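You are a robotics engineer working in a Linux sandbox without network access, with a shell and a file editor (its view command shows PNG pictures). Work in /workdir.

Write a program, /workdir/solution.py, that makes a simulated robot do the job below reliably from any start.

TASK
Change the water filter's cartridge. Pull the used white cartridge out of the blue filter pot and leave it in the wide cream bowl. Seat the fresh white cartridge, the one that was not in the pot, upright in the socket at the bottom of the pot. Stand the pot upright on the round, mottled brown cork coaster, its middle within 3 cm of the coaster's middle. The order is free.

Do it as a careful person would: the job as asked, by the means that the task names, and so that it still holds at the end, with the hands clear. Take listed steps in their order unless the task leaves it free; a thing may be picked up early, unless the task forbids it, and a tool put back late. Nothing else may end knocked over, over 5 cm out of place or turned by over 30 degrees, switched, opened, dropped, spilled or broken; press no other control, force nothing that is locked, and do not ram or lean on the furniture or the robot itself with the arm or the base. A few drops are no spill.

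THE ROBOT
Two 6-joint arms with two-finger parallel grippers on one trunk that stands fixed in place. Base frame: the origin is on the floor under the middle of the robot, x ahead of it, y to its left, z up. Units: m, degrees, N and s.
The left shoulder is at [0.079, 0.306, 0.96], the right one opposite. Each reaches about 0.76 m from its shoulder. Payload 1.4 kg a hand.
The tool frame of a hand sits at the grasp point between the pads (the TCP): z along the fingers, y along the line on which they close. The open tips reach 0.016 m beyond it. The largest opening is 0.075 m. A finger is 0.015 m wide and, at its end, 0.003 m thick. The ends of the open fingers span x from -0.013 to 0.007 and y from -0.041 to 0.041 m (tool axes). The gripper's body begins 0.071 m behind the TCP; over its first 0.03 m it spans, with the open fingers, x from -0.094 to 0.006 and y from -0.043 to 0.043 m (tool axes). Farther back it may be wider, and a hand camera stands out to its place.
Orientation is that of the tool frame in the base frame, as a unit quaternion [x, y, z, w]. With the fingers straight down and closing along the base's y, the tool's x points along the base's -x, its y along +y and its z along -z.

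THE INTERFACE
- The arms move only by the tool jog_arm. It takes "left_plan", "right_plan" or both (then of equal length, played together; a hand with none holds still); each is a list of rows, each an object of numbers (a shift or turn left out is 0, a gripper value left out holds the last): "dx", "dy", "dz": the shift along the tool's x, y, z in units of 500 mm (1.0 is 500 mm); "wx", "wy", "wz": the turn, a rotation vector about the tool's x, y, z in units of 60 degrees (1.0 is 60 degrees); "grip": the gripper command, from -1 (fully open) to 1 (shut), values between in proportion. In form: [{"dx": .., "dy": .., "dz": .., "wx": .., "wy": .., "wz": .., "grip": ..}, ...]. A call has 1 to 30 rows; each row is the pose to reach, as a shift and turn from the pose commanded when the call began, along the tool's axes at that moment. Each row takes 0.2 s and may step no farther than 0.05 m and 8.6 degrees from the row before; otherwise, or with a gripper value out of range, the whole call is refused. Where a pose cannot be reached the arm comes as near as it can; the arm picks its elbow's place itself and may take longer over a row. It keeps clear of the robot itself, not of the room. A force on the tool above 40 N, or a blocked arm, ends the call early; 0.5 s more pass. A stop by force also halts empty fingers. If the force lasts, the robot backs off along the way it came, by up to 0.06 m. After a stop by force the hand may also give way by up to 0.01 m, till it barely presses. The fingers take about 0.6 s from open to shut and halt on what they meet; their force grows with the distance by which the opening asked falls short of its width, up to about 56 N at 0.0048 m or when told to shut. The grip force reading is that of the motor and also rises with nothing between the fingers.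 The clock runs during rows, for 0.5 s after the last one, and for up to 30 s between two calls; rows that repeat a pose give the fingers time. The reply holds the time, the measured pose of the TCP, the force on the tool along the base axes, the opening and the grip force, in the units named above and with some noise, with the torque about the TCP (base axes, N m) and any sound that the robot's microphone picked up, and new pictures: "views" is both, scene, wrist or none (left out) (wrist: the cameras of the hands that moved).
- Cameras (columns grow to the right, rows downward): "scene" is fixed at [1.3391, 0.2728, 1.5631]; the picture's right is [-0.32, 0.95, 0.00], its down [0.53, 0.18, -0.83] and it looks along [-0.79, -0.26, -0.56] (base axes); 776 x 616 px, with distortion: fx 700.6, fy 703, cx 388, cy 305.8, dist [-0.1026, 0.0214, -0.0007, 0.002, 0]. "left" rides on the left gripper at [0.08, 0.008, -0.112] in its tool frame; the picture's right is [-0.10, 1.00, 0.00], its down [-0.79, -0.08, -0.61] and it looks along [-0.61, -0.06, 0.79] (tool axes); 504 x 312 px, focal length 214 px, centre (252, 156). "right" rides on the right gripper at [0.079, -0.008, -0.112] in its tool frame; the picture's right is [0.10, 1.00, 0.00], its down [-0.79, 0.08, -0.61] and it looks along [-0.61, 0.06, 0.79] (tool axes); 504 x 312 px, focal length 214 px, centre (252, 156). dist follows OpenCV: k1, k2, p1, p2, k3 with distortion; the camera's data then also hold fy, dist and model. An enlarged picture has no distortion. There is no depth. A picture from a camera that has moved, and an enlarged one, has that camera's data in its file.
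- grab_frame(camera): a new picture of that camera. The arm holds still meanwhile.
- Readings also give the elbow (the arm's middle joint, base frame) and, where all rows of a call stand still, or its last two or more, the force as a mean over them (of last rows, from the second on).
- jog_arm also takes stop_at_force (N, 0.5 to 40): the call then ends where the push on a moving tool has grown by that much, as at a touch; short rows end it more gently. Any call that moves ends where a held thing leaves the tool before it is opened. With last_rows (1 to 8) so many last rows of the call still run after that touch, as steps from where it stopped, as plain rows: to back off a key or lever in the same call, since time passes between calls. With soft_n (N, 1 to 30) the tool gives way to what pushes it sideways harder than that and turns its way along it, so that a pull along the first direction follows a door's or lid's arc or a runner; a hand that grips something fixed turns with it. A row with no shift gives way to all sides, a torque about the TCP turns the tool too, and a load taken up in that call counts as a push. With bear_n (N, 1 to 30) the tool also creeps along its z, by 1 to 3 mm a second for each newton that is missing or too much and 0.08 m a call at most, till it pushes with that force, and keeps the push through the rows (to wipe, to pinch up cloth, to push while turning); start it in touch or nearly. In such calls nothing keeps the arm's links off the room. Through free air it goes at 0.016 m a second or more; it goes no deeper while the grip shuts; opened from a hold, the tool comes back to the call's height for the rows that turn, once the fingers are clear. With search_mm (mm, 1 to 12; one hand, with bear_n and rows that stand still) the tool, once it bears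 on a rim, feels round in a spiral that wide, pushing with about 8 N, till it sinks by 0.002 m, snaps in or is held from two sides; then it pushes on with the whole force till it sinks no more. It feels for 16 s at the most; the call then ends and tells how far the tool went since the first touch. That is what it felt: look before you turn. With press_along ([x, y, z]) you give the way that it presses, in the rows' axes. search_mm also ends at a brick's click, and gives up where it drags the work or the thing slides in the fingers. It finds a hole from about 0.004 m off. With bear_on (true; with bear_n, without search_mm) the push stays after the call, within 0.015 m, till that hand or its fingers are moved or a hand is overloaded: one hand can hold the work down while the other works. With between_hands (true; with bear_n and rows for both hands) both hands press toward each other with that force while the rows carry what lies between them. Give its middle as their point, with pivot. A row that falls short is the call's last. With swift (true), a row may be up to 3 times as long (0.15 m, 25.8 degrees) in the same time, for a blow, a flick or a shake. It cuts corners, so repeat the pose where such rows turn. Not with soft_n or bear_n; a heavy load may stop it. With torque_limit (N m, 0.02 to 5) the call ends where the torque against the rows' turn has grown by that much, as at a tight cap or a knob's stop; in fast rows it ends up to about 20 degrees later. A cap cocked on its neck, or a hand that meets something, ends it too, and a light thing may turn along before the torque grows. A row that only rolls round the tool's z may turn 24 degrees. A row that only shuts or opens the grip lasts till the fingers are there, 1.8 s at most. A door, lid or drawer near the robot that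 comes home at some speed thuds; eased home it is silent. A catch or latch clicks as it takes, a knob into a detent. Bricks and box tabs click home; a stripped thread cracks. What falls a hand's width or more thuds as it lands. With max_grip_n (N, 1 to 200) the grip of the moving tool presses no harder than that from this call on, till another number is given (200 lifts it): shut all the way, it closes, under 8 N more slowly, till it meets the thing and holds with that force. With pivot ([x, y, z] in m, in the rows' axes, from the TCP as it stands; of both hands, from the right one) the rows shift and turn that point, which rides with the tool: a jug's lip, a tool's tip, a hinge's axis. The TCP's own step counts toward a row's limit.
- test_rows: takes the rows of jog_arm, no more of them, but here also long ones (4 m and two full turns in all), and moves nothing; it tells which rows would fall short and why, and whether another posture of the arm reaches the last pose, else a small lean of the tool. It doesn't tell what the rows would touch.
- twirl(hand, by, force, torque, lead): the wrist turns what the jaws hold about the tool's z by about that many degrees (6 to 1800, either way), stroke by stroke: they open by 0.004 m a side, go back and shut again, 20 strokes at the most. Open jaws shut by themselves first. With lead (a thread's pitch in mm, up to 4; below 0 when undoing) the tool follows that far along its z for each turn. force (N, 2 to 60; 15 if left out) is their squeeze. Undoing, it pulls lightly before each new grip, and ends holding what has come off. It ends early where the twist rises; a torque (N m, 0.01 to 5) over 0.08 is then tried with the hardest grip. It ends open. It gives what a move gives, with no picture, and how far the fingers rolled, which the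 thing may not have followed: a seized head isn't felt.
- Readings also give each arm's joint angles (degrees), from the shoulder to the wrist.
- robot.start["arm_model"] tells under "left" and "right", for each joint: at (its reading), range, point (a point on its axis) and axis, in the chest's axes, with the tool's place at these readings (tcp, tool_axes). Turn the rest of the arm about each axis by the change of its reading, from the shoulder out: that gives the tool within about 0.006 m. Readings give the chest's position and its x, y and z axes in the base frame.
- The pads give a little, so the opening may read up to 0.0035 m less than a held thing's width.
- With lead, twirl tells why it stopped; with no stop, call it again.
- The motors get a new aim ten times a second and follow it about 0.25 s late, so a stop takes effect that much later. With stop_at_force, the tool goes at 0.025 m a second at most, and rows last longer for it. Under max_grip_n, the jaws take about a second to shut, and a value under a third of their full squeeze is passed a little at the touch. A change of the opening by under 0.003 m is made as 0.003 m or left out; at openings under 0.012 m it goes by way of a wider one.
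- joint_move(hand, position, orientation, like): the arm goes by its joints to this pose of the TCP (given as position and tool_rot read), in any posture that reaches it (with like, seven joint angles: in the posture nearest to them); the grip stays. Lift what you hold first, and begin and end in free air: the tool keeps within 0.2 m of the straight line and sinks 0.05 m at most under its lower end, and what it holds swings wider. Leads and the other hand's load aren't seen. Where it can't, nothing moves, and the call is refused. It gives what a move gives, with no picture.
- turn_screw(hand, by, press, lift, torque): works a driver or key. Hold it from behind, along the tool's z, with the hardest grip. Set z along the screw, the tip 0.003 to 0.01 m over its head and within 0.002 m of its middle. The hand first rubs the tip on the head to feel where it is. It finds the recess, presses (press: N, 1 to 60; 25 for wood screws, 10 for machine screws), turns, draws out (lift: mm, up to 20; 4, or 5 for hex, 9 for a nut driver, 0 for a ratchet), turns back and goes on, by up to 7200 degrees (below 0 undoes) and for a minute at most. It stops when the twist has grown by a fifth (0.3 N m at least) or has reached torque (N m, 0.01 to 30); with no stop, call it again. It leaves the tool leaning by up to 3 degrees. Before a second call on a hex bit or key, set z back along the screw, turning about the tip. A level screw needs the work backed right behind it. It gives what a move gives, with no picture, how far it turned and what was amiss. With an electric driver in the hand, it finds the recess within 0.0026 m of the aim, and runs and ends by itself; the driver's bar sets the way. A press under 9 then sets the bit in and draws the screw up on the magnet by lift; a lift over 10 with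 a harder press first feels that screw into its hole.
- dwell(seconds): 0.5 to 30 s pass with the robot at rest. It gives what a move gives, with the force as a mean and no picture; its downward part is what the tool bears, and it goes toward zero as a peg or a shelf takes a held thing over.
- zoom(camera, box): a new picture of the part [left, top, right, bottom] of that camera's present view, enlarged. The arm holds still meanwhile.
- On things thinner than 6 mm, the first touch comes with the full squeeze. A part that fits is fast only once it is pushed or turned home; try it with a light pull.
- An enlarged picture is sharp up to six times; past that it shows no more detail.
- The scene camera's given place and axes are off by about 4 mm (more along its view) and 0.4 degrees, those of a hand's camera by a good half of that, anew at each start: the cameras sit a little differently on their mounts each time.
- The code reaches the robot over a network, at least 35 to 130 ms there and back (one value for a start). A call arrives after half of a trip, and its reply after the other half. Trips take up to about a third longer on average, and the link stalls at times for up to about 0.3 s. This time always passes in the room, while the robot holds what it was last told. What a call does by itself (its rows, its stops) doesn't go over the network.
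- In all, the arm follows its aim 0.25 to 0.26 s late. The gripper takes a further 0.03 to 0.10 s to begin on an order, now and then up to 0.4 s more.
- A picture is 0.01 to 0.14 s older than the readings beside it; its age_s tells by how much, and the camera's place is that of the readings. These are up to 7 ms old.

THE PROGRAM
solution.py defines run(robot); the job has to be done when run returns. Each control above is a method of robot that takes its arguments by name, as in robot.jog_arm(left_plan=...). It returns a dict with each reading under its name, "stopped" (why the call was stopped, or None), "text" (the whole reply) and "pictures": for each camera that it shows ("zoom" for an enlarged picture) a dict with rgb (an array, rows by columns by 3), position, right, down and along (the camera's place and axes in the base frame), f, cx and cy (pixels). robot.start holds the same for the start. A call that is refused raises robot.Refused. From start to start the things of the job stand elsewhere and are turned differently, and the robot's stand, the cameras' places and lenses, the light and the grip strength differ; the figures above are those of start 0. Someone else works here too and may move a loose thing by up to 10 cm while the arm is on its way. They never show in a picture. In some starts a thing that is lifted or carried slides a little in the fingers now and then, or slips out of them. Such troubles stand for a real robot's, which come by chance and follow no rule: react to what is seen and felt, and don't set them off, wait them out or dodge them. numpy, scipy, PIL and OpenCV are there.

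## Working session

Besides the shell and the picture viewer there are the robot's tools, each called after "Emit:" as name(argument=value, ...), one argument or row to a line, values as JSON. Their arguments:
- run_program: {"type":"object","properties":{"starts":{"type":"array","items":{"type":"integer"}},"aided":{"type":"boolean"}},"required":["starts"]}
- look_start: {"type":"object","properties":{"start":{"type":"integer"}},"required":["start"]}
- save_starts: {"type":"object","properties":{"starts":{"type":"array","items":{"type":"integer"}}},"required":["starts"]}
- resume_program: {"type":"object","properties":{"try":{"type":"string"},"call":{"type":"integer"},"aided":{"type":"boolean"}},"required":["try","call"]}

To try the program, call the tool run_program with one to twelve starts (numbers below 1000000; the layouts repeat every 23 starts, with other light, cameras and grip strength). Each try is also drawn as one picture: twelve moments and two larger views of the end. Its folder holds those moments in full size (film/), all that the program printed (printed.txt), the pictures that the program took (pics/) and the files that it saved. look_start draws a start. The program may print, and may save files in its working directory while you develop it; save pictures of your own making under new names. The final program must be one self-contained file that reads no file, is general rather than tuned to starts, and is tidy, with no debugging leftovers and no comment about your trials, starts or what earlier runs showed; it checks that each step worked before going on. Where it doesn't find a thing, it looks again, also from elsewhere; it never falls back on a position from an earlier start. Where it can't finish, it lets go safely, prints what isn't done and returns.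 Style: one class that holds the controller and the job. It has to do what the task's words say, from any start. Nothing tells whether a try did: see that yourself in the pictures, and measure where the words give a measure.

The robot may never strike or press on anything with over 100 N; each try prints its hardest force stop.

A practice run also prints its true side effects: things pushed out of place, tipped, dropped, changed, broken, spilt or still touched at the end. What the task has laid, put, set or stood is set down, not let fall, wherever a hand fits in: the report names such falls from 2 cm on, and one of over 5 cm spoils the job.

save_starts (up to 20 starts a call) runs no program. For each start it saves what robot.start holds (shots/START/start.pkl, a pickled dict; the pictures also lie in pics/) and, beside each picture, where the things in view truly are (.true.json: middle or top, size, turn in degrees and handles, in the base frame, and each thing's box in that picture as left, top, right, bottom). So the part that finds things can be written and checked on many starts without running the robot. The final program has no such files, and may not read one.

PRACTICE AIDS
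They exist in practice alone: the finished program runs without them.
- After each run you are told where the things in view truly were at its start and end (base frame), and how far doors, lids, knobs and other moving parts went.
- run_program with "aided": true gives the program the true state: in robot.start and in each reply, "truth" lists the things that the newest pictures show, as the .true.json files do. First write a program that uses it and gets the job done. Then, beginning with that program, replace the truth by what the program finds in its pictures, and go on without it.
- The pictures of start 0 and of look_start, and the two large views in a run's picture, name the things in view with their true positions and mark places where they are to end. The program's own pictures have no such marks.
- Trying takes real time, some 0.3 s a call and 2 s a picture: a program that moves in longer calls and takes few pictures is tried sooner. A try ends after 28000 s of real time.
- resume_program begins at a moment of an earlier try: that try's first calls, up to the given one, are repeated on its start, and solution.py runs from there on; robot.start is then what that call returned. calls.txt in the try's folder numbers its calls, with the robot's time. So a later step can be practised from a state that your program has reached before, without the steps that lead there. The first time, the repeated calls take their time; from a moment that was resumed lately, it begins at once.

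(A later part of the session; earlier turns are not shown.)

```bash
cd /workdir; cat shots/1/pics/000_scene.true.json; echo; python3 -c "
import json,pickle
for i in range(40):
    t=json.load(open(f'shots/{i}/pics/000_scene.true.json'))['things']
    s=pickle.load(open(f'shots/{i}/start.pkl','rb'))
    o=f'{i:2d} '
    for x in sorted(t,key=lambda x:(x['name'],-x.get('centre',[0,0,0])[2])):
        if 'centre' in x: o+=x['name'][:4]+' %.3f %.3f '%tuple(x['centre'][:2])+('z%.3f '%x['foot_top_z'][0] if 'cork' in x['name'] else '')+ ('%s '%x['size'] if i<3 else '')
        else: o+= '['+x['name'][:12]+'] '
    print(o,'L',s['left_position'],'R',s['right_position'])
"
```

```text
{"time_s": 0.0, "things": [{"name": "filter cartridge", "centre": [0.439, 0.0, 0.978], "size": [0.052, 0.052, 0.088], "yaw": -90.0, "tilt": 0, "foot_top_z": [0.934, 1.022], "handles": [[0.439, 0.0, 1.015]], "box": [410, 449, 450, 494]}, {"name": "stoneware fruit bowl", "centre": [0.766, 0.255, 0.948], "size": [0.316, 0.308, 0.067], "yaw": -91.0, "tilt": 0, "foot_top_z": [0.914, 0.981], "box": [429, 217, 617, 355]}, {"name": "filter cartridge", "centre": [0.608, -0.036, 0.958], "size": [0.052, 0.052, 0.088], "yaw": -106.0, "tilt": 0, "foot_top_z": [0.914, 1.002], "handles": [[0.608, -0.036, 0.995]], "box": [527, 428, 568, 480]}, {"name": "cartridge seat in the filter pot", "top": [0.439, 0.0, 0.933], "size": [0.046, 0.046], "yaw": -90.0}, {"name": "water filter pot", "centre": [0.439, 0.0, 0.976], "size": [0.14, 0.133, 0.124], "yaw": -90.0, "tilt": 0, "foot_top_z": [0.914, 1.038], "box": [376, 403, 487, 537]}, {"name": "cork coaster", "centre": [0.366, 0.188, 0.917], "size": [0.096, 0.096, 0.006], "yaw": 178.0, "tilt": 0, "foot_top_z": [0.914, 0.92], "box": [293, 390, 356, 445]}]}
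 0 cork 0.416 0.094 z0.914 [0.096, 0.096, 0.006] filt 0.520 -0.068 [0.052, 0.052, 0.088] filt 0.729 -0.250 [0.052, 0.052, 0.088] ston 0.786 0.087 [0.316, 0.308, 0.067] wate 0.520 -0.068 [0.14, 0.133, 0.124]  L [0.3787, 0.4102, 0.8875] R [0.378, -0.4096, 0.8851]
 1 [cartridge se] cork 0.366 0.188 z0.914 [0.096, 0.096, 0.006] filt 0.439 0.000 [0.052, 0.052, 0.088] filt 0.608 -0.036 [0.052, 0.052, 0.088] ston 0.766 0.255 [0.316, 0.308, 0.067] wate 0.439 0.000 [0.14, 0.133, 0.124]  L [0.2378, 0.4611, 1.0335] R [0.396, -0.2974, 0.8844]
 2 cork 0.405 0.110 z0.914 [0.096, 0.096, 0.006] filt 0.427 -0.050 [0.052, 0.052, 0.088] filt 0.545 -0.110 [0.052, 0.052, 0.088] ston 0.727 0.243 [0.316, 0.308, 0.067] wate 0.427 -0.050 [0.14, 0.133, 0.124]  L [0.2365, 0.463, 1.0343] R [0.3787, -0.4091, 0.8852]
 3 cork 0.454 0.147 z0.914 filt 0.520 -0.083 filt 0.701 -0.158 ston 0.763 0.208 wate 0.520 -0.083  L [0.2368, 0.4631, 1.0348] R [0.3981, -0.3029, 0.8845]
 4 cork 0.427 0.078 z0.914 filt 0.651 -0.057 filt 0.754 0.010 ston 0.725 0.325 wate 0.651 -0.057  L [0.3807, 0.4104, 0.8862] R [0.3968, -0.3027, 0.8843]
 5 cork 0.343 0.222 z0.914 filt 0.470 -0.038 filt 0.721 -0.069 ston 0.693 0.289 wate 0.470 -0.038  L [0.2372, 0.4634, 1.0346] R [0.3981, -0.298, 0.8846]
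 6 cork 0.502 0.138 z0.914 filt 0.539 -0.050 filt 0.715 -0.159 ston 0.772 0.264 wate 0.539 -0.050  L [0.2384, 0.4647, 1.0347] R [0.3779, -0.4096, 0.8847]
 7 cork 0.448 0.117 z0.914 filt 0.431 -0.050 filt 0.658 -0.204 ston 0.773 0.182 wate 0.431 -0.050  L [0.238, 0.4614, 1.0343] R [0.3782, -0.4095, 0.8843]
 8 [cartridge se] cork 0.411 0.219 z0.914 filt 0.520 0.059 filt 0.717 -0.016 ston 0.805 0.224 wate 0.520 0.059  L [0.238, 0.4612, 1.0342] R [0.3972, -0.3028, 0.8845]
 9 [cartridge se] cork 0.462 0.165 z0.914 filt 0.520 0.015 filt 0.642 -0.223 ston 0.799 0.209 wate 0.520 0.015  L [0.236, 0.4634, 1.0349] R [0.3795, -0.4101, 0.8852]
10 cork 0.411 -0.292 z0.914 filt 0.471 -0.450 filt 0.680 -0.551 ston 0.757 -0.266 wate 0.471 -0.450  L [0.3055, 0.3005, 1.0331] R [0.2363, -0.463, 1.0346]
11 cork 0.494 0.148 z0.914 filt 0.570 -0.095 filt 0.667 -0.217 ston 0.746 0.211 wate 0.570 -0.095  L [0.3055, 0.3004, 0.8846] R [0.306, -0.2997, 0.8845]
12 cork 0.404 0.204 z0.914 filt 0.436 0.000 filt 0.599 -0.042 ston 0.746 0.256 wate 0.436 0.000  L [0.2363, 0.4631, 1.0343] R [0.3988, -0.3012, 0.8844]
13 [cartridge se] cork 0.533 0.219 z0.914 filt 0.611 0.000 filt 0.659 -0.170 ston 0.918 0.255 wate 0.611 0.000  L [0.2369, 0.4631, 1.0345] R [0.3979, -0.3029, 0.8843]
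14 cork 0.470 0.002 z0.914 filt 0.511 -0.200 filt 0.684 -0.257 ston 0.735 0.075 wate 0.511 -0.200  L [0.3975, 0.2996, 0.8859] R [0.3066, -0.3019, 0.8847]
15 cork 0.502 0.089 z0.914 filt 0.531 -0.100 filt 0.808 -0.140 ston 0.807 0.139 wate 0.531 -0.100  L [0.3067, 0.2983, 0.8853] R [0.3037, -0.2984, 0.885]
16 [cartridge se] cork 0.412 0.204 z0.914 filt 0.520 0.030 filt 0.681 -0.095 ston 0.818 0.306 wate 0.520 0.030  L [0.2369, 0.4642, 1.0348] R [0.3977, -0.303, 0.8845]
17 cork 0.390 0.148 z0.914 filt 0.428 -0.050 filt 0.710 -0.138 ston 0.647 0.209 wate 0.428 -0.050  L [0.238, 0.4609, 1.0343] R [0.3795, -0.4091, 0.8853]
18 [cartridge se] cork 0.449 0.201 z0.914 filt 0.520 0.038 filt 0.641 -0.005 ston 0.718 0.316 wate 0.520 0.038  L [0.2375, 0.4637, 1.0347] R [0.3985, -0.2993, 0.8844]
19 cork 0.430 -0.103 z0.914 filt 0.470 -0.272 filt 0.708 -0.335 ston 0.770 0.027 wate 0.470 -0.272  L [0.3118, 0.3026, 1.0338] R [0.2374, -0.4639, 1.0349]
20 cork 0.398 0.204 z0.914 filt 0.437 -0.050 filt 0.686 -0.143 ston 0.764 0.094 wate 0.437 -0.050  L [0.2363, 0.459, 1.0346] R [0.379, -0.4086, 0.8848]
21 cork 0.400 0.215 z0.914 filt 0.520 0.064 filt 0.646 -0.078 ston 0.782 0.269 wate 0.520 0.064  L [0.2369, 0.463, 1.0344] R [0.3977, -0.2994, 0.8833]
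22 cork 0.427 0.194 z0.914 filt 0.520 0.060 filt 0.602 -0.108 ston 0.803 0.236 wate 0.520 0.060  L [0.2398, 0.4654, 1.0344] R [0.3977, -0.3023, 0.8846]
23 cork 0.416 0.094 z0.914 filt 0.520 -0.068 filt 0.729 -0.250 ston 0.786 0.087 wate 0.520 -0.068  L [0.379, 0.4086, 0.8868] R [0.379, -0.4072, 0.8851]
24 [cartridge se] cork 0.366 0.188 z0.914 filt 0.439 0.000 filt 0.608 -0.036 ston 0.766 0.255 wate 0.439 0.000  L [0.2377, 0.4608, 1.0336] R [0.3961, -0.2973, 0.8844]
25 cork 0.405 0.110 z0.914 filt 0.427 -0.050 filt 0.545 -0.110 ston 0.727 0.243 wate 0.427 -0.050  L [0.2365, 0.4629, 1.0348] R [0.3788, -0.409, 0.885]
26 [cartridge se] cork 0.454 0.147 z0.914 filt 0.520 -0.083 filt 0.701 -0.158 ston 0.763 0.208 wate 0.520 -0.083  L [0.2365, 0.4631, 1.0349] R [0.3987, -0.2996, 0.8858]
27 [cartridge se] cork 0.427 0.078 z0.914 filt 0.651 -0.057 filt 0.754 0.010 ston 0.725 0.325 wate 0.651 -0.057  L [0.3805, 0.4103, 0.886] R [0.3973, -0.2991, 0.8839]
28 cork 0.343 0.222 z0.914 filt 0.470 -0.038 filt 0.721 -0.069 ston 0.693 0.289 wate 0.470 -0.038  L [0.237, 0.4636, 1.0344] R [0.398, -0.3025, 0.8846]
29 [cartridge se] cork 0.502 0.138 z0.914 filt 0.539 -0.050 filt 0.715 -0.159 ston 0.772 0.264 wate 0.539 -0.050  L [0.239, 0.4638, 1.0346] R [0.3781, -0.4094, 0.8848]
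30 cork 0.448 0.117 z0.914 filt 0.431 -0.050 filt 0.658 -0.204 ston 0.773 0.182 wate 0.431 -0.050  L [0.2367, 0.463, 1.0344] R [0.3785, -0.4092, 0.8844]
31 [cartridge se] cork 0.411 0.219 z0.914 filt 0.520 0.059 filt 0.717 -0.016 ston 0.805 0.224 wate 0.520 0.059  L [0.2371, 0.4619, 1.0343] R [0.3976, -0.2973, 0.8846]
32 [cartridge se] cork 0.462 0.165 z0.914 filt 0.520 0.015 filt 0.642 -0.223 ston 0.799 0.209 wate 0.520 0.015  L [0.2363, 0.4629, 1.0348] R [0.3798, -0.4084, 0.8852]
33 cork 0.411 -0.292 z0.914 filt 0.471 -0.450 filt 0.680 -0.551 ston 0.757 -0.266 wate 0.471 -0.450  L [0.3051, 0.3001, 1.0329] R [0.2363, -0.4631, 1.0343]
34 cork 0.494 0.148 z0.914 filt 0.570 -0.095 filt 0.667 -0.217 ston 0.746 0.211 wate 0.570 -0.095  L [0.3057, 0.2978, 0.8845] R [0.3062, -0.3028, 0.8846]
35 cork 0.404 0.204 z0.914 filt 0.436 0.000 filt 0.599 -0.042 ston 0.746 0.256 wate 0.436 0.000  L [0.2379, 0.4616, 1.0339] R [0.3987, -0.2989, 0.8847]
36 [cartridge se] cork 0.533 0.219 z0.914 filt 0.611 0.000 filt 0.659 -0.170 ston 0.918 0.255 wate 0.611 0.000  L [0.2384, 0.4611, 1.0339] R [0.3978, -0.2995, 0.8845]
37 cork 0.470 0.002 z0.914 filt 0.511 -0.200 filt 0.684 -0.257 ston 0.735 0.075 wate 0.511 -0.200  L [0.397, 0.2995, 0.8853] R [0.3063, -0.3025, 0.8845]
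38 cork 0.502 0.089 z0.914 filt 0.531 -0.100 filt 0.808 -0.140 ston 0.807 0.139 wate 0.531 -0.100  L [0.3066, 0.3, 0.8851] R [0.3036, -0.2983, 0.8849]
39 cork 0.412 0.204 z0.914 filt 0.520 0.030 filt 0.681 -0.095 ston 0.818 0.306 wate 0.520 0.030  L [0.2371, 0.4633, 1.0351] R [0.3977, -0.2996, 0.8842]
```

```bash
cd /workdir; cat > solution.py <<'EOF'
import numpy as np, cv2
def run(robot):
    print([a for a in dir(robot) if not a.startswith('_')])
    s=robot.start
    for t in s['truth']['things'] if isinstance(s['truth'],dict) else s['truth']:
        print(t)
        if 'box' in t:
            b=t['box']; cx=(b[0]+b[2])/2; cy=(b[1]+b[3])/2; r=max(b[2]-b[0],b[3]-b[1])*0.6+10
            z=robot.zoom(camera='scene',box=[int(cx-r),int(cy-r),int(cx+r),int(cy+r)])
            print({k:(v if k!='rgb' else v.shape) for k,v in z['pictures']['zoom'].items()}, z['t'] if 't' in z else None)
    z=robot.zoom(camera='right',box=[150,80,350,280])
    print({k:(v if k!='rgb' else v.shape) for k,v in z['pictures']['zoom'].items()})
    print(z.keys()); print(z['text'])
    r=robot.test_rows(right_plan=[{'dz':-0.4},{'dz':-0.4,'dx':-0.3},{'dz':-0.4,'dx':-0.6}])
    print(r)
    r=robot.jog_arm(right_plan=[{'dz':-0.08*i} for i in range(1,6)],views='both')
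    print({k:v for k,v in r.items() if k not in('pictures',)})
EOF
```

```text
(no output)
```

Emit:
run_program(
  starts=[3],
  aided=true,
)

```text
start 3: the program ran to its end; ended at 2 s after 3 calls; force stops 0; side effects: none; picture: runs/003_start3/film.png
truly, at the start (base frame, m): filter cartridge middle [0.52, -0.083, 0.978], turned -90.0 degrees; stoneware fruit bowl middle [0.763, 0.208, 0.948], turned 68.0 degrees; filter cartridge middle [0.701, -0.158, 0.958], turned -7.0 degrees; water filter pot middle [0.52, -0.083, 0.976], turned -90.0 degrees; cork coaster middle [0.454, 0.147, 0.917], turned 151.0 degrees
truly, at the end (base frame, m): filter cartridge middle [0.52, -0.083, 0.978], turned -90.0 degrees; stoneware fruit bowl middle [0.763, 0.208, 0.948], turned 68.0 degrees; filter cartridge middle [0.701, -0.158, 0.958], turned -7.0 degrees; water filter pot middle [0.52, -0.083, 0.976], turned -90.0 degrees; cork coaster middle [0.454, 0.147, 0.917], turned 151.0 degrees
0.7, 87.6, 90.5, -35.9]\nleft_elbow: [0.0809, 0.3149, 1.224]\nright_position: [0.3972, -0.3022, 1.0108]\nright_tool_rot: [0.0, 1.0, -0.003, 0.004]\nright_contact_force: [-3.6, -1.3, -4.7]\nright_torque: [0.0, -0.08, 0.1]\nright_width: 0.075\nright_grip_force: 0.0\nright_joint angles: [-0.2, 25.1, 0.0, 66.6, 87.7, 90.3, -0.2]\nright_elbow: [0.1918, -0.2999, 1.1992]\nright hand out of reach, approached as far as the arm can: row 4 (row 4: joint 4 at its end (1 is at the shoulder); short by 0.035 m and 0.0 degrees)\nright joints allow a turn about the tool's z of: [120.0, -120.0]\nchest position: [-0.0001, -0.0001, 0.9599]\nchest axes: [[1.0, 0.0, 0.0], [0.0, 1.0, 0.0], [0.0, 0.0, 1.0]]", 't': 1.5, 'left_position': [0.2368, 0.4631, 1.0348], 'left_tool_rot':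 [-0.003, 1.0, 0.006, 0.0], 'left_contact_force': [-0.3, 0.1, 0.0], 'left_torque': [-0.02, 0.0, 0.01], 'left_width': 0.075, 'left_grip_force': 0.0, 'left_joint angles': [-36.2, 1.3, 0.0, 90.7, 87.6, 90.5, -35.9], 'left_elbow': [0.0809, 0.3149, 1.224], 'right_position': [0.3972, -0.3022, 1.0108], 'right_tool_rot': [0.0, 1.0, -0.003, 0.004], 'right_contact_force': [-3.6, -1.3, -4.7], 'right_torque': [0.0, -0.08, 0.1], 'right_width': 0.075, 'right_grip_force': 0.0, 'right_joint angles': [-0.2, 25.1, 0.0, 66.6, 87.7, 90.3, -0.2], 'right_elbow': [0.1918, -0.2999, 1.1992], 'right hand out of reach, approached as far as the arm can': 'row 4 (row 4: joint 4 at its end (1 is at the shoulder); short by 0.035 m and 0.0 degrees)', "right joints allow a turn about the tool's z of": [120.0, -120.0], 'chest position': [-0.0001, -0.0001, 0.9599], 'chest axes': [[1.0, 0.0, 0.0], [0.0, 1.0, 0.0], [0.0, 0.0, 1.0]], 'truth': [{'name': 'filter cartridge', 'centre': [0.52, -0.083, 0.978], 'size': [0.052, 0.052, 0.088], 'yaw': -90.0, 'tilt': 0, 'foot_top_z': [0.934, 1.022], 'handles': [[0.52, -0.083, 1.015]]}, {'name': 'stoneware fruit bowl', 'centre': [0.763, 0.208, 0.948], 'size': [0.316, 0.308, 0.067], 'yaw': 68.0, 'tilt': 0, 'foot_top_z': [0.914, 0.981]}, {'name': 'filter cartridge', 'centre': [0.701, -0.158, 0.958], 'size': [0.052, 0.052, 0.088], 'yaw': -7.0, 'tilt': 0, 'foot_top_z': [0.914, 1.002], 'handles': [[0.701, -0.158, 0.995]]}, {'name': 'water filter pot', 'centre': [0.52, -0.083, 0.976], 'size': [0.14, 0.133, 0.124], 'yaw': -90.0, 'tilt': 0, 'foot_top_z': [0.914, 1.038]}, {'name': 'cork coaster', 'centre': [0.454, 0.147, 0.917], 'size': [0.096, 0.096, 0.006], 'yaw': 151.0, 'tilt': 0, 'foot_top_z': [0.914, 0.92]}]}
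```

```bash
cd /workdir; ls runs runs/003_start3 runs/003_start3/*/; cut -c1-600 runs/003_start3/printed.txt | head -60; cat runs/003_start3/calls.txt | cut -c1-200
```

```text
runs:
003_start3

runs/003_start3:
calls.txt
film
film.png
pics
printed.txt
solution.py

runs/003_start3/film/:
00_0s.png
01_0s.png
02_0s.png
03_2s.png
04_2s.png
05_2s.png
06_2s.png
07_2s.png
08_2s.png
09_2s.png
10_2s.png
11_2s.png

runs/003_start3/pics/:
000_left.json
000_left.png
000_right.json
000_right.png
000_scene.json
000_scene.png
001_zoom.json
001_zoom.png
003_right.json
003_right.png
003_scene.json
003_scene.png
['Refused', 'start']
{'name': 'filter cartridge', 'centre': [0.52, -0.083, 0.978], 'size': [0.052, 0.052, 0.088], 'yaw': -90.0, 'tilt': 0, 'foot_top_z': [0.934, 1.022], 'handles': [[0.52, -0.083, 1.015]]}
{'name': 'stoneware fruit bowl', 'centre': [0.763, 0.208, 0.948], 'size': [0.316, 0.308, 0.067], 'yaw': 68.0, 'tilt': 0, 'foot_top_z': [0.914, 0.981]}
{'name': 'filter cartridge', 'centre': [0.701, -0.158, 0.958], 'size': [0.052, 0.052, 0.088], 'yaw': -7.0, 'tilt': 0, 'foot_top_z': [0.914, 1.002], 'handles': [[0.701, -0.158, 0.995]]}
{'name': 'water filter pot', 'centre': [0.52, -0.083, 0.976], 'size': [0.14, 0.133, 0.124], 'yaw': -90.0, 'tilt': 0, 'foot_top_z': [0.914, 1.038]}
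{'name': 'cork coaster', 'centre': [0.454, 0.147, 0.917], 'size': [0.096, 0.096, 0.006], 'yaw': 151.0, 'tilt': 0, 'foot_top_z': [0.914, 0.92]}
{'position': array([ 0.3181, -0.3105,  0.9969]), 'right': array([-0.0978,  0.9952, -0.0055]), 'down': array([0.7836, 0.0804, 0.6161]), 'along': array([ 0.6135,  0.0558, -0.7876]), 'f': 334.4, 'cx': 255.1, 'cy': 118.6, 'age_s': 0.097, 'rgb': (312, 504, 3)}
dict_keys(['stopped', 'text', '1.56 times; it has an f, cx and cy of its own', 'truth', 'pictures'])
1.56 times; it has an f, cx and cy of its own
{'stopped': None, 'text': 'right hand would fall short: row 1, 2, 3 (row 1: joint 4 at its end (1 is at the shoulder); short by 0.074 m and 0.0 degrees; no clear posture reaches the last pose from here)', 'right hand would fall short': 'row 1, 2, 3 (row 1: joint 4 at its end (1 is at the shoulder); short by 0.074 m and 0.0 degrees; no clear posture reaches the last pose from here)', 'truth': [{'name': 'filter cartridge', 'centre': [0.52, -0.083, 0.978], 'size': [0.052, 0.052, 0.088], 'yaw': -90.0, 'tilt': 0, 'foot_top_z': [0.934, 1.022], 'handles': [[0.52, -0.083, 1.015]]}, {'name': 'stoneware
{'stopped': None, 'text': "t: 1.5\nleft_position: [0.2368, 0.4631, 1.0348]\nleft_tool_rot: [-0.003, 1.0, 0.006, 0.0]\nleft_contact_force: [-0.3, 0.1, 0.0]\nleft_torque: [-0.02, 0.0, 0.01]\nleft_width: 0.075\nleft_grip_force: 0.0\nleft_joint angles: [-36.2, 1.3, 0.0, 90.7, 87.6, 90.5, -35.9]\nleft_elbow: [0.0809, 0.3149, 1.224]\nright_position: [0.3972, -0.3022, 1.0108]\nright_tool_rot: [0.0, 1.0, -0.003, 0.004]\nright_contact_force: [-3.6, -1.3, -4.7]\nright_torque: [0.0, -0.08, 0.1]\nright_width: 0.075\nright_grip_force: 0.0\nright_joint angles: [-0.2, 25.1, 0.0, 66.6, 87.7, 90.3, -0.2]\nrigh
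1 0.1 s zoom
2 0.1 s test_rows
3 1.5 s jog_arm
```

```bash
cd /workdir; cat > kin.py <<'EOF'
import numpy as np, pickle
from scipy.spatial.transform import Rotation as Rot
IDX=[0,1,3,4,5,6]
def rotm(axis,a):
    x,y,z=axis; K=np.array([[0,-z,y],[z,0,-x],[-y,x,0]])
    return np.eye(3)+np.sin(a)*K+(1-np.cos(a))*K@K
class Arm:
    def __init__(s,m,chest):
        s.at=np.radians(np.array(m['at'])[IDX]); s.rng=np.radians(np.array(m['range'])[IDX])
        s.pt=np.array(m['point'])[IDX]+chest; a=np.array(m['axis'])[IDX]; s.ax=a/np.linalg.norm(a,axis=1)[:,None]
        s.tcp=np.array(m['tcp'])+chest; u,_,v=np.linalg.svd(np.array(m['tool_axes']).T); s.R=u@v
    def fk(s,q):
        R=np.eye(3); t=np.zeros(3); P=[];A=[]
        for i in range(6):
            P.append(R@s.pt[i]+t); A.append(R@s.ax[i])
            Ri=rotm(s.ax[i],q[i]-s.at[i]); t=t+R@(s.pt[i]-Ri@s.pt[i]); R=R@Ri
        return R@s.tcp+t,R@s.R,np.array(P),np.array(A)
    def ik(s,p,R,q=None,n=40):
        q=s.at.copy() if q is None else q.copy()
        for _ in range(n):
            pp,RR,P,A=s.fk(q)
            e=np.r_[p-pp,0.2*Rot.from_matrix(R@RR.T).as_rotvec()]
            if np.linalg.norm(e)<1e-4: break
            J=np.vstack([np.cross(A,pp-P).T,0.2*A.T])
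            d=J.T@np.linalg.solve(J@J.T+1e-4*np.eye(6),e)
            d*=min(1,0.5/np.abs(d).max())
            q=np.clip(q+d,s.rng[:,0],s.rng[:,1])
        return q,np.linalg.norm(e)
def toolR(yaw,tilt,roll=0):
    R0=np.diag([-1.,1,-1])
    return Rot.from_euler('z',yaw,degrees=True).as_matrix()@Rot.from_euler('y',-tilt,degrees=True).as_matrix()@R0@Rot.from_euler('z',roll,degrees=True).as_matrix()
if __name__=='__main__':
    s=pickle.load(open('shots/0/start.pkl','rb'))
    a=Arm(s['arm_model']['right'],np.array(s['chest position']))
    print(np.round(a.pt,4))
    for z in (0.96,1.0,1.05,1.13,1.18,1.25):
        print('z',z)
        for r in np.arange(0.3,0.82,0.04):
            ok=[]
            for t in range(0,100,5):
                q,e=a.ik(np.array([0.06+r,-0.3,z]),toolR(0,t),np.radians([0,30,70,30,90,0]))
                m=np.degrees(np.minimum(q-a.rng[:,0],a.rng[:,1]-q).min())
                if e<1e-3 and m>3 and np.degrees(q[2])>18: ok.append(t)
            print('  r %.2f'%r, (ok[0],ok[-1]) if ok else None,end=';')
        print()
EOF
python3 kin.py
```

```text
[[ 0.06   -0.2999  0.9192]
 [ 0.0792 -0.3056  0.9601]
 [ 0.1902 -0.3387  1.1973]
 [ 0.422  -0.4077  1.1255]
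 [ 0.46   -0.4191  1.0516]
 [ 0.4222 -0.408   1.0162]]
z 0.96
  r 0.30 (0, 80);  r 0.34 (0, 85);  r 0.38 (0, 90);  r 0.42 (5, 90);  r 0.46 (10, 95);  r 0.50 (20, 95);  r 0.54 (25, 95);  r 0.58 (35, 95);  r 0.62 (45, 95);  r 0.66 (55, 95);  r 0.70 (65, 95);  r 0.74 (75, 95);  r 0.78 None;
z 1.0
  r 0.30 (0, 85);  r 0.34 (5, 95);  r 0.38 (5, 95);  r 0.42 (10, 95);  r 0.46 (15, 95);  r 0.50 (25, 95);  r 0.54 (30, 95);  r 0.58 (40, 95);  r 0.62 (50, 95);  r 0.66 (55, 95);  r 0.70 (65, 95);  r 0.74 (80, 95);  r 0.78 None;
z 1.05
  r 0.30 (10, 95);  r 0.34 (15, 95);  r 0.38 (15, 95);  r 0.42 (20, 95);  r 0.46 (25, 95);  r 0.50 (30, 95);  r 0.54 (40, 95);  r 0.58 (45, 95);  r 0.62 (55, 95);  r 0.66 (65, 95);  r 0.70 (70, 95);  r 0.74 (85, 95);  r 0.78 None;
z 1.13
  r 0.30 (30, 95);  r 0.34 (30, 95);  r 0.38 (30, 95);  r 0.42 (35, 95);  r 0.46 (40, 95);  r 0.50 (45, 95);  r 0.54 (50, 95);  r 0.58 (60, 95);  r 0.62 (65, 95);  r 0.66 (75, 95);  r 0.70 (85, 95);  r 0.74 (95, 95);  r 0.78 None;
z 1.18
  r 0.30 (40, 95);  r 0.34 (40, 95);  r 0.38 (40, 95);  r 0.42 (45, 95);  r 0.46 (50, 95);  r 0.50 (55, 95);  r 0.54 (60, 95);  r 0.58 (65, 95);  r 0.62 (75, 95);  r 0.66 (80, 95);  r 0.70 (90, 95);  r 0.74 None;  r 0.78 None;
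z 1.25
  r 0.30 (50, 95);  r 0.34 (55, 95);  r 0.38 (55, 95);  r 0.42 (60, 95);  r 0.46 (60, 95);  r 0.50 (65, 95);  r 0.54 (75, 95);  r 0.58 (80, 95);  r 0.62 (85, 95);  r 0.66 (95, 95);  r 0.70 None;  r 0.74 None;  r 0.78 None;
```

```bash
cd /workdir; cat > solution.py <<'EOF'
import numpy as np, cv2
def proj(c,p):
    d=np.array(p)-c['position']; x=d@c['right']/(d@c['along']); y=d@c['down']/(d@c['along'])
    r=x*x+y*y; k=c['dist']; s=1+k[0]*r+k[1]*r*r
    return c['cx']+c['f']*x*s, c['cy']+c['fy']*y*s, c['f']/(d@c['along'])
def run(robot):
    s=robot.start; c=s['pictures']['scene']
    items=[(t['centre'],max(t['size'])*0.7) for t in s['truth'] if 'centre' in t]
    items+=[(np.array(s['left_position'])+[0,0,0.08],0.14),(np.array(s['right_position'])+[0,0,0.08],0.14)]
    for p,r in items:
        u,v,k=proj(c,p); r*=k
        try:
            z=robot.zoom(camera='scene',box=[int(u-r),int(v-r),int(u+r),int(v+r)])
            print({k:(v if k!='rgb' else v.shape) for k,v in z['pictures']['zoom'].items()})
        except robot.Refused as e: print(e)
EOF
```

```text
(no output)
```

Emit:
run_program(
  starts=[4,15],
  aided=true,
)

```text
start 4: the program ran to its end; ended at 1 s after 7 calls; force stops 0; side effects: none; picture: runs/004_start4/film.png
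truly, at the start (base frame, m): filter cartridge middle [0.651, -0.057, 0.978], turned -45.0 degrees; stoneware fruit bowl middle [0.725, 0.325, 0.948], turned -127.0 degrees; filter cartridge middle [0.754, 0.01, 0.958], turned -97.0 degrees; water filter pot middle [0.651, -0.057, 0.976], turned -45.0 degrees; cork coaster middle [0.427, 0.078, 0.917], turned -103.0 degrees
truly, at the end (base frame, m): filter cartridge middle [0.651, -0.057, 0.978], turned -45.0 degrees; stoneware fruit bowl middle [0.725, 0.325, 0.948], turned -127.0 degrees; filter cartridge middle [0.754, 0.01, 0.958], turned -97.0 degrees; water filter pot middle [0.651, -0.057, 0.976], turned -45.0 degrees; cork coaster middle [0.427, 0.078, 0.917], turned -103.0 degrees
{'position': array([ 1.0767, -0.4153,  1.6836]), 'right': array([0.7855, 0.6189, 0.    ]), 'down': array([ 0.3885, -0.4931, -0.7784]), 'along': array([-0.4817,  0.6115, -0.6277]), 'f': 4235.0, 'cx': 946.9, 'cy': -705.9, 'age_s': 0.077, 'rgb': (616, 776, 3)}
{'position': array([ 1.0767, -0.4153,  1.6836]), 'right': array([0.7855, 0.6189, 0.    ]), 'down': array([ 0.3885, -0.4931, -0.7784]), 'along': array([-0.4817,  0.6115, -0.6277]), 'f': 1482.3, 'cx': 136.5, 'cy': 209.5, 'age_s': 0.077, 'rgb': (616, 776, 3)}
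{'position': array([ 1.0767, -0.4153,  1.6836]), 'right': array([0.7855, 0.6189, 0.    ]), 'down': array([ 0.3885, -0.4931, -0.7784]), 'along': array([-0.4817,  0.6115, -0.6277]), 'f': 4256.9, 'cx': 345.3, 'cy': -814.4, 'age_s': 0.077, 'rgb': (616, 776, 3)}
{'position': array([ 1.0767, -0.4153,  1.6836]), 'right': array([0.7855, 0.6189, 0.    ]), 'down': array([ 0.3885, -0.4931, -0.7784]), 'along': array([-0.4817,  0.6115, -0.6277]), 'f': 2655.2, 'cx': 738.7, 'cy': -334.2, 'age_s': 0.087, 'rgb': (616, 776, 3)}
{'position': array([ 1.0767, -0.4153,  1.6836]), 'right': array([0.7855, 0.6189, 0.    ]), 'down': array([ 0.3885, -0.4931, -0.7784]), 'along': array([-0.4817,  0.6115, -0.6277]), 'f': 5021.8, 'cx': 1335.8, 'cy': -153.9, 'age_s': 0.087, 'rgb': (616, 776, 3)}
{'position': array([ 1.0767, -0.4153,  1.6836]), 'right': array([0.7855, 0.6189, 0.    ]), 'down': array([ 0.3885, -0.4931, -0.7784]), 'along': array([-0.4817,  0.6115, -0.6277]), 'f': 2833.0, 'cx': 471.0, 'cy': 574.0, 'age_s': 0.097, 'rgb': (616, 776, 3)}
-91 is not a number from 0 to 776

start 15: the program ran to its end; ended at 0 s after 7 calls; force stops 0; side effects: none; picture: runs/004_start15/film.png
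truly, at the start (base frame, m): filter cartridge middle [0.531, -0.1, 0.978], turned -90.0 degrees; stoneware fruit bowl middle [0.807, 0.139, 0.948], turned -12.0 degrees; filter cartridge middle [0.808, -0.14, 0.958], turned 119.0 degrees; water filter pot middle [0.531, -0.1, 0.976], turned -90.0 degrees; cork coaster middle [0.502, 0.089, 0.917], turned -86.0 degrees
truly, at the end (base frame, m): filter cartridge middle [0.531, -0.1, 0.978], turned -90.0 degrees; stoneware fruit bowl middle [0.807, 0.139, 0.948], turned -12.0 degrees; filter cartridge middle [0.808, -0.14, 0.958], turned 119.0 degrees; water filter pot middle [0.531, -0.1, 0.976], turned -90.0 degrees; cork coaster middle [0.502, 0.089, 0.917], turned -86.0 degrees
{'position': array([ 0.4317, -0.5346,  1.8428]), 'right': array([ 0.9667, -0.2561,  0.    ]), 'down': array([-0.1955, -0.7381, -0.6457]), 'along': array([ 0.1653,  0.6242, -0.7636]), 'f': 4678.3, 'cx': 466.5, 'cy': -767.1, 'age_s': 0.04, 'rgb': (616, 776, 3)}
{'position': array([ 0.4317, -0.5346,  1.8428]), 'right': array([ 0.9667, -0.2561,  0.    ]), 'down': array([-0.1955, -0.7381, -0.6457]), 'along': array([ 0.1653,  0.6242, -0.7636]), 'f': 1601.1, 'cx': 124.1, 'cy': 298.9, 'age_s': 0.043, 'rgb': (616, 776, 3)}
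{'position': array([ 0.4317, -0.5346,  1.8428]), 'right': array([ 0.9667, -0.2561,  0.    ]), 'down': array([-0.1955, -0.7381, -0.6457]), 'along': array([ 0.1653,  0.6242, -0.7636]), 'f': 4831.2, 'cx': -899.7, 'cy': -704.6, 'age_s': 0.027, 'rgb': (616, 776, 3)}
{'position': array([ 0.4317, -0.5346,  1.8428]), 'right': array([ 0.9667, -0.2561,  0.    ]), 'down': array([-0.1955, -0.7381, -0.6457]), 'along': array([ 0.1653,  0.6242, -0.7636]), 'f': 2929.7, 'cx': 437.6, 'cy': -371.7, 'age_s': 0.043, 'rgb': (616, 776, 3)}
{'position': array([ 0.4317, -0.5346,  1.8428]), 'right': array([ 0.9667, -0.2561,  0.    ]), 'down': array([-0.1955, -0.7381, -0.6457]), 'along': array([ 0.1653,  0.6242, -0.7636]), 'f': 5004.5, 'cx': 807.0, 'cy': -250.3, 'age_s': 0.047, 'rgb': (616, 776, 3)}
{'position': array([ 0.4317, -0.5346,  1.8428]), 'right': array([ 0.9667, -0.2561,  0.    ]), 'down': array([-0.1955, -0.7381, -0.6457]), 'along': array([ 0.1653,  0.6242, -0.7636]), 'f': 2532.5, 'cx': 1119.0, 'cy': 361.8, 'age_s': 0.02, 'rgb': (616, 776, 3)}
787 is not a number from 0 to 616
```

```bash
cd /workdir; cat > mont.py <<'EOF'
import sys,cv2,numpy as np
def mont(out,files,cols=3,w=640):
    ims=[]
    for f in files:
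        im=cv2.imread(f) if isinstance(f,str) else f
        im=cv2.resize(im,(w,int(im.shape[0]*w/im.shape[1])),interpolation=cv2.INTER_AREA if im.shape[1]>w else cv2.INTER_CUBIC)
        if isinstance(f,str): cv2.putText(im,'/'.join(f.split('/')[-3::2]),(4,14),0,0.45,(0,0,255),1)
        ims.append(im)
    rows=[]
    for i in range(0,len(ims),cols):
        r=ims[i:i+cols]; h=max(x.shape[0] for x in r)
        r=[np.pad(x,((0,h-x.shape[0]),(0,0),(0,0))) for x in r]+[np.zeros((h,w,3),np.uint8)]*(cols-len(r))
        rows.append(np.hstack(r))
    cv2.imwrite(out,np.vstack(rows))
if __name__=='__main__': mont(sys.argv[1],sys.argv[4:],int(sys.argv[2]),int(sys.argv[3]))
EOF
python3 mont.py tmp/a.png 3 600 runs/004_start4/pics/00[3456]_zoom.png runs/004_start15/pics/00[46]_zoom.png
```

```text
(no output)
```

View /workdir/tmp/a.png

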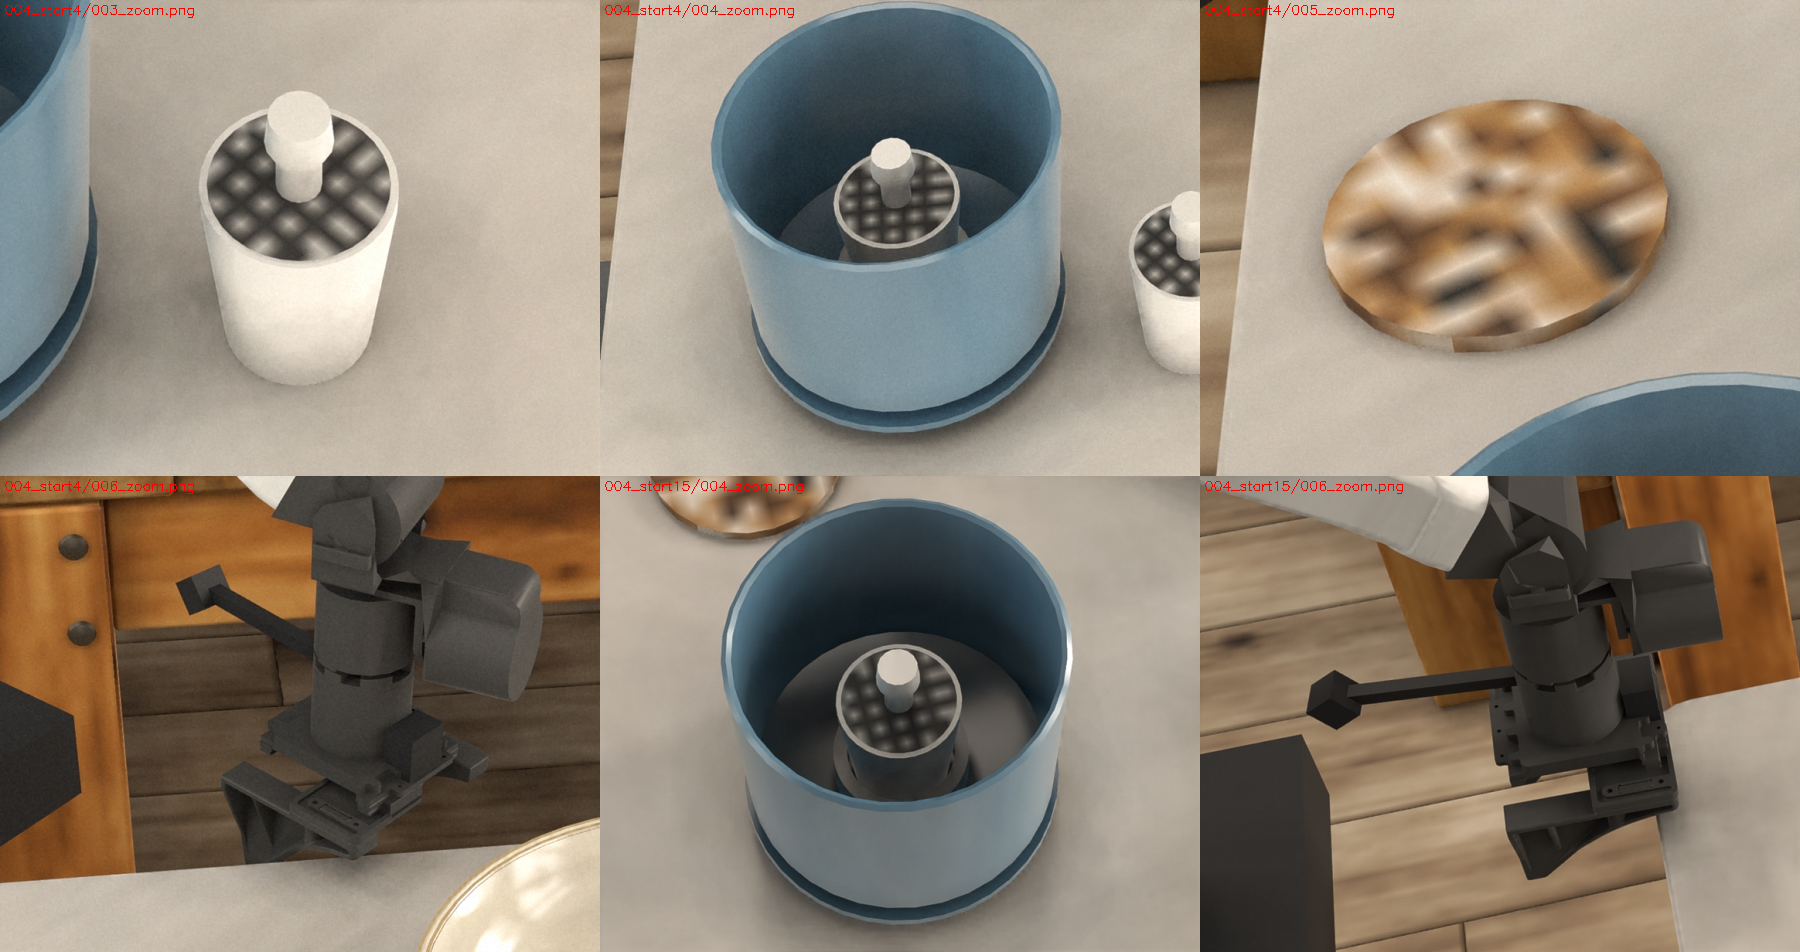

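```bash
cd /workdir; cat > base_exp.py <<'EOF'
import numpy as np, cv2, pickle
from scipy.spatial.transform import Rotation as Rot
IDX=[0,1,3,4,5,6]
def rotm(axis,a):
    x,y,z=axis; K=np.array([[0,-z,y],[z,0,-x],[-y,x,0]])
    return np.eye(3)+np.sin(a)*K+(1-np.cos(a))*K@K
class Arm:
    def __init__(s,m,chest):
        s.at=np.radians(np.array(m['at'])[IDX]); s.rng=np.radians(np.array(m['range'])[IDX])
        s.pt=np.array(m['point'])[IDX]+chest; a=np.array(m['axis'])[IDX]; s.ax=a/np.linalg.norm(a,axis=1)[:,None]
        s.tcp=np.array(m['tcp'])+chest; u,_,v=np.linalg.svd(np.array(m['tool_axes']).T); s.R=u@v
    def fk(s,q):
        R=np.eye(3); t=np.zeros(3); P=[];A=[]
        for i in range(6):
            P.append(R@s.pt[i]+t); A.append(R@s.ax[i])
            Ri=rotm(s.ax[i],q[i]-s.at[i]); t=t+R@(s.pt[i]-Ri@s.pt[i]); R=R@Ri
        return R@s.tcp+t,R@s.R,np.array(P),np.array(A)
    def ik(s,p,R,q=None,n=60):
        q=s.at.copy() if q is None else q.copy()
        for _ in range(n):
            pp,RR,P,A=s.fk(q)
            e=np.r_[p-pp,0.2*Rot.from_matrix(R@RR.T).as_rotvec()]
            if np.linalg.norm(e)<1e-4: break
            J=np.vstack([np.cross(A,pp-P).T,0.2*A.T])
            d=J.T@np.linalg.solve(J@J.T+1e-4*np.eye(6),e)
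            d*=min(1,0.5/np.abs(d).max())
            q=np.clip(q+d,s.rng[:,0],s.rng[:,1])
        return q,np.linalg.norm(e)
def toolR(yaw,tilt,roll=0):
    R0=np.diag([-1.,1,-1])
    return Rot.from_euler('z',yaw,degrees=True).as_matrix()@Rot.from_euler('y',-tilt,degrees=True).as_matrix()@R0@Rot.from_euler('z',roll,degrees=True).as_matrix()
class X:
    def __init__(s,robot):
        s.r=robot; s.last=robot.start; s.log=[]
        s.arm={h:Arm(robot.start['arm_model'][h],np.array(robot.start['chest position'])) for h in('left','right')}
        s.cmd={h:s.pose(h) for h in s.arm}
        s.truth=robot.start.get('truth')
    def pose(s,h): return np.array(s.last[h+'_position']),Rot.from_quat(s.last[h+'_tool_rot']).as_matrix()
    def q(s,h): return np.radians(np.array(s.last[h+'_joint angles'])[IDX])
    def send(s,h,poses,grip=None,tag='',**kw):
        for i in range(0,len(poses),30):
            p0,R0=s.cmd[h]; rows=[]
            for p,R in poses[i:i+30]:
                d=R0.T@(p-p0)/0.5; w=np.degrees(Rot.from_matrix(R0.T@R).as_rotvec())/60
                row=dict(zip(('dx','dy','dz','wx','wy','wz'),map(float,np.r_[d,w])))
                if grip is not None: row['grip']=grip
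                rows.append(row)
            s.last=s.r.jog_arm(**{h+'_plan':rows},**kw); s.cmd[h]=(p,R)
            if s.last['stopped']: break
        pm,Rm=s.pose(h)
        extra=[l for l in s.last['text'].split('\n') if not l.startswith(('t:','left_','right_','chest')) and 'joints allow' not in l]
        print(tag,'t',s.last['t'],'p',pm,'err mm',np.round((pm-p)*1e3,1),'deg',np.round(np.degrees(Rot.from_matrix(Rm@R.T).as_rotvec()),1),'F',s.last[h+'_contact_force'],'w',s.last[h+'_width'],s.last[h+'_grip_force'],s.last['stopped'] or '',extra or '')
        if s.last['stopped']: s.cmd[h]=s.pose(h)
    def line(s,h,p,R=None,step=0.03,hold=1,**kw):
        p0,R0=s.cmd[h]; R=R0 if R is None else R; p=np.array(p,float)
        w=Rot.from_matrix(R0.T@R).as_rotvec()
        n=int(max(1,np.ceil(np.linalg.norm(p-p0)/step),np.ceil(np.degrees(np.linalg.norm(w))/6)))
        s.send(h,[(p0+(p-p0)*k/n,R0@Rot.from_rotvec(w*k/n).as_matrix()) for k in range(1,n+1)]+[(p,R)]*hold,**kw)
    def joint(s,h,p,R,**kw):
        a=s.arm[h]; q0,_=a.ik(*s.cmd[h],s.q(h)); q1,e=a.ik(np.array(p),R,q0)
        if e>1e-3: print('unreachable',p,e); return False
        n=int(np.ceil(np.degrees(np.abs(q1-q0).sum())/6.5))+1
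        while True:
            ps=[a.fk(q0+(q1-q0)*k/n)[:2] for k in range(n+1)]
            if max(np.linalg.norm(ps[i+1][0]-ps[i][0]) for i in range(n))<0.04: break
            n+=1
        s.send(h,ps[1:]+[ps[-1]],**kw); return True
    def snap(s,h,tag=''):
        f=s.r.grab_frame(camera=h)
        s.log.append(dict(h=h,tag=tag,pic=f['pictures'][h],read={k:v for k,v in s.last.items() if k not in('pictures',)},cmd=s.cmd[h],truth=f.get('truth')))
    def az(s,h,p): b=s.arm[h].pt[0]; return np.degrees(np.arctan2(p[1]-b[1],p[0]-b[0]))
    def polar(s,h,az,r,z): b=s.arm[h].pt[0]; return np.array([b[0]+r*np.cos(np.radians(az)),b[1]+r*np.sin(np.radians(az)),z])
    def thing(s,name,k=0):
        l=sorted([t for t in s.truth if name in t['name'] and 'centre' in t],key=lambda t:-t['centre'][2]); return np.array(l[k]['centre'])
    def rise(s,h):
        p,R=s.pose(h); az=s.az(h,p)
        if p[2]<1.0: s.line(h,[p[0],p[1],1.0],tag='up')
        s.joint(h,s.polar(h,az,0.30,1.15),toolR(az,40),tag='rise')
    def save(s): pickle.dump(dict(log=s.log,start={k:v for k,v in s.r.start.items()}),open('log.pkl','wb'))
EOF
cat base_exp.py - > solution.py <<'EOF'
def run(robot):
    x=X(robot); h='right'
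    x.rise(h)
    pot=x.thing('pot'); az=x.az(h,pot); r=np.linalg.norm((pot-x.arm[h].pt[0])[:2])
    for daz,dr,z,t,dy,roll in [(0,-.12,1.13,35,0,0),(0,-.06,1.13,40,0,0),(0,0,1.13,45,0,0),(0,0,1.08,45,0,0),(0,0,1.08,35,0,0),(0,0,1.08,55,0,0),(0,-.08,1.10,55,0,0),(15,-.08,1.10,45,0,0),(-15,-.08,1.10,45,0,0),(0,-.08,1.10,45,20,0),(0,-.08,1.10,45,-20,0),(0,-.08,1.12,45,0,40),(0,-.08,1.12,45,0,-40),(0,0,1.08,45,0,0)]:
        if x.joint(h,x.polar(h,az+daz,r+dr,z),toolR(az+daz+dy,t,roll),tag=str((daz,dr,z,t,dy,roll))): x.snap(h)
    p=x.cmd[h][0].copy()
    for d in [(2,0,0),(4,0,0),(6,0,0),(4,0,0),(2,0,0),(0,0,0),(-2,0,0),(-4,0,0),(0,0,0),(0,2,0),(0,4,0),(0,6,0),(0,4,0),(0,2,0),(0,0,0),(0,-2,0),(0,-4,0),(0,0,0),(0,0,3),(0,0,6),(0,0,9),(0,0,6),(0,0,3),(0,0,0),(0,0,-3),(0,0,-6)]:
        x.line(h,p+np.array(d)/1000,tag=str(d)); x.snap(h,'small')
    x.save()
EOF
```

```text
(no output)
```

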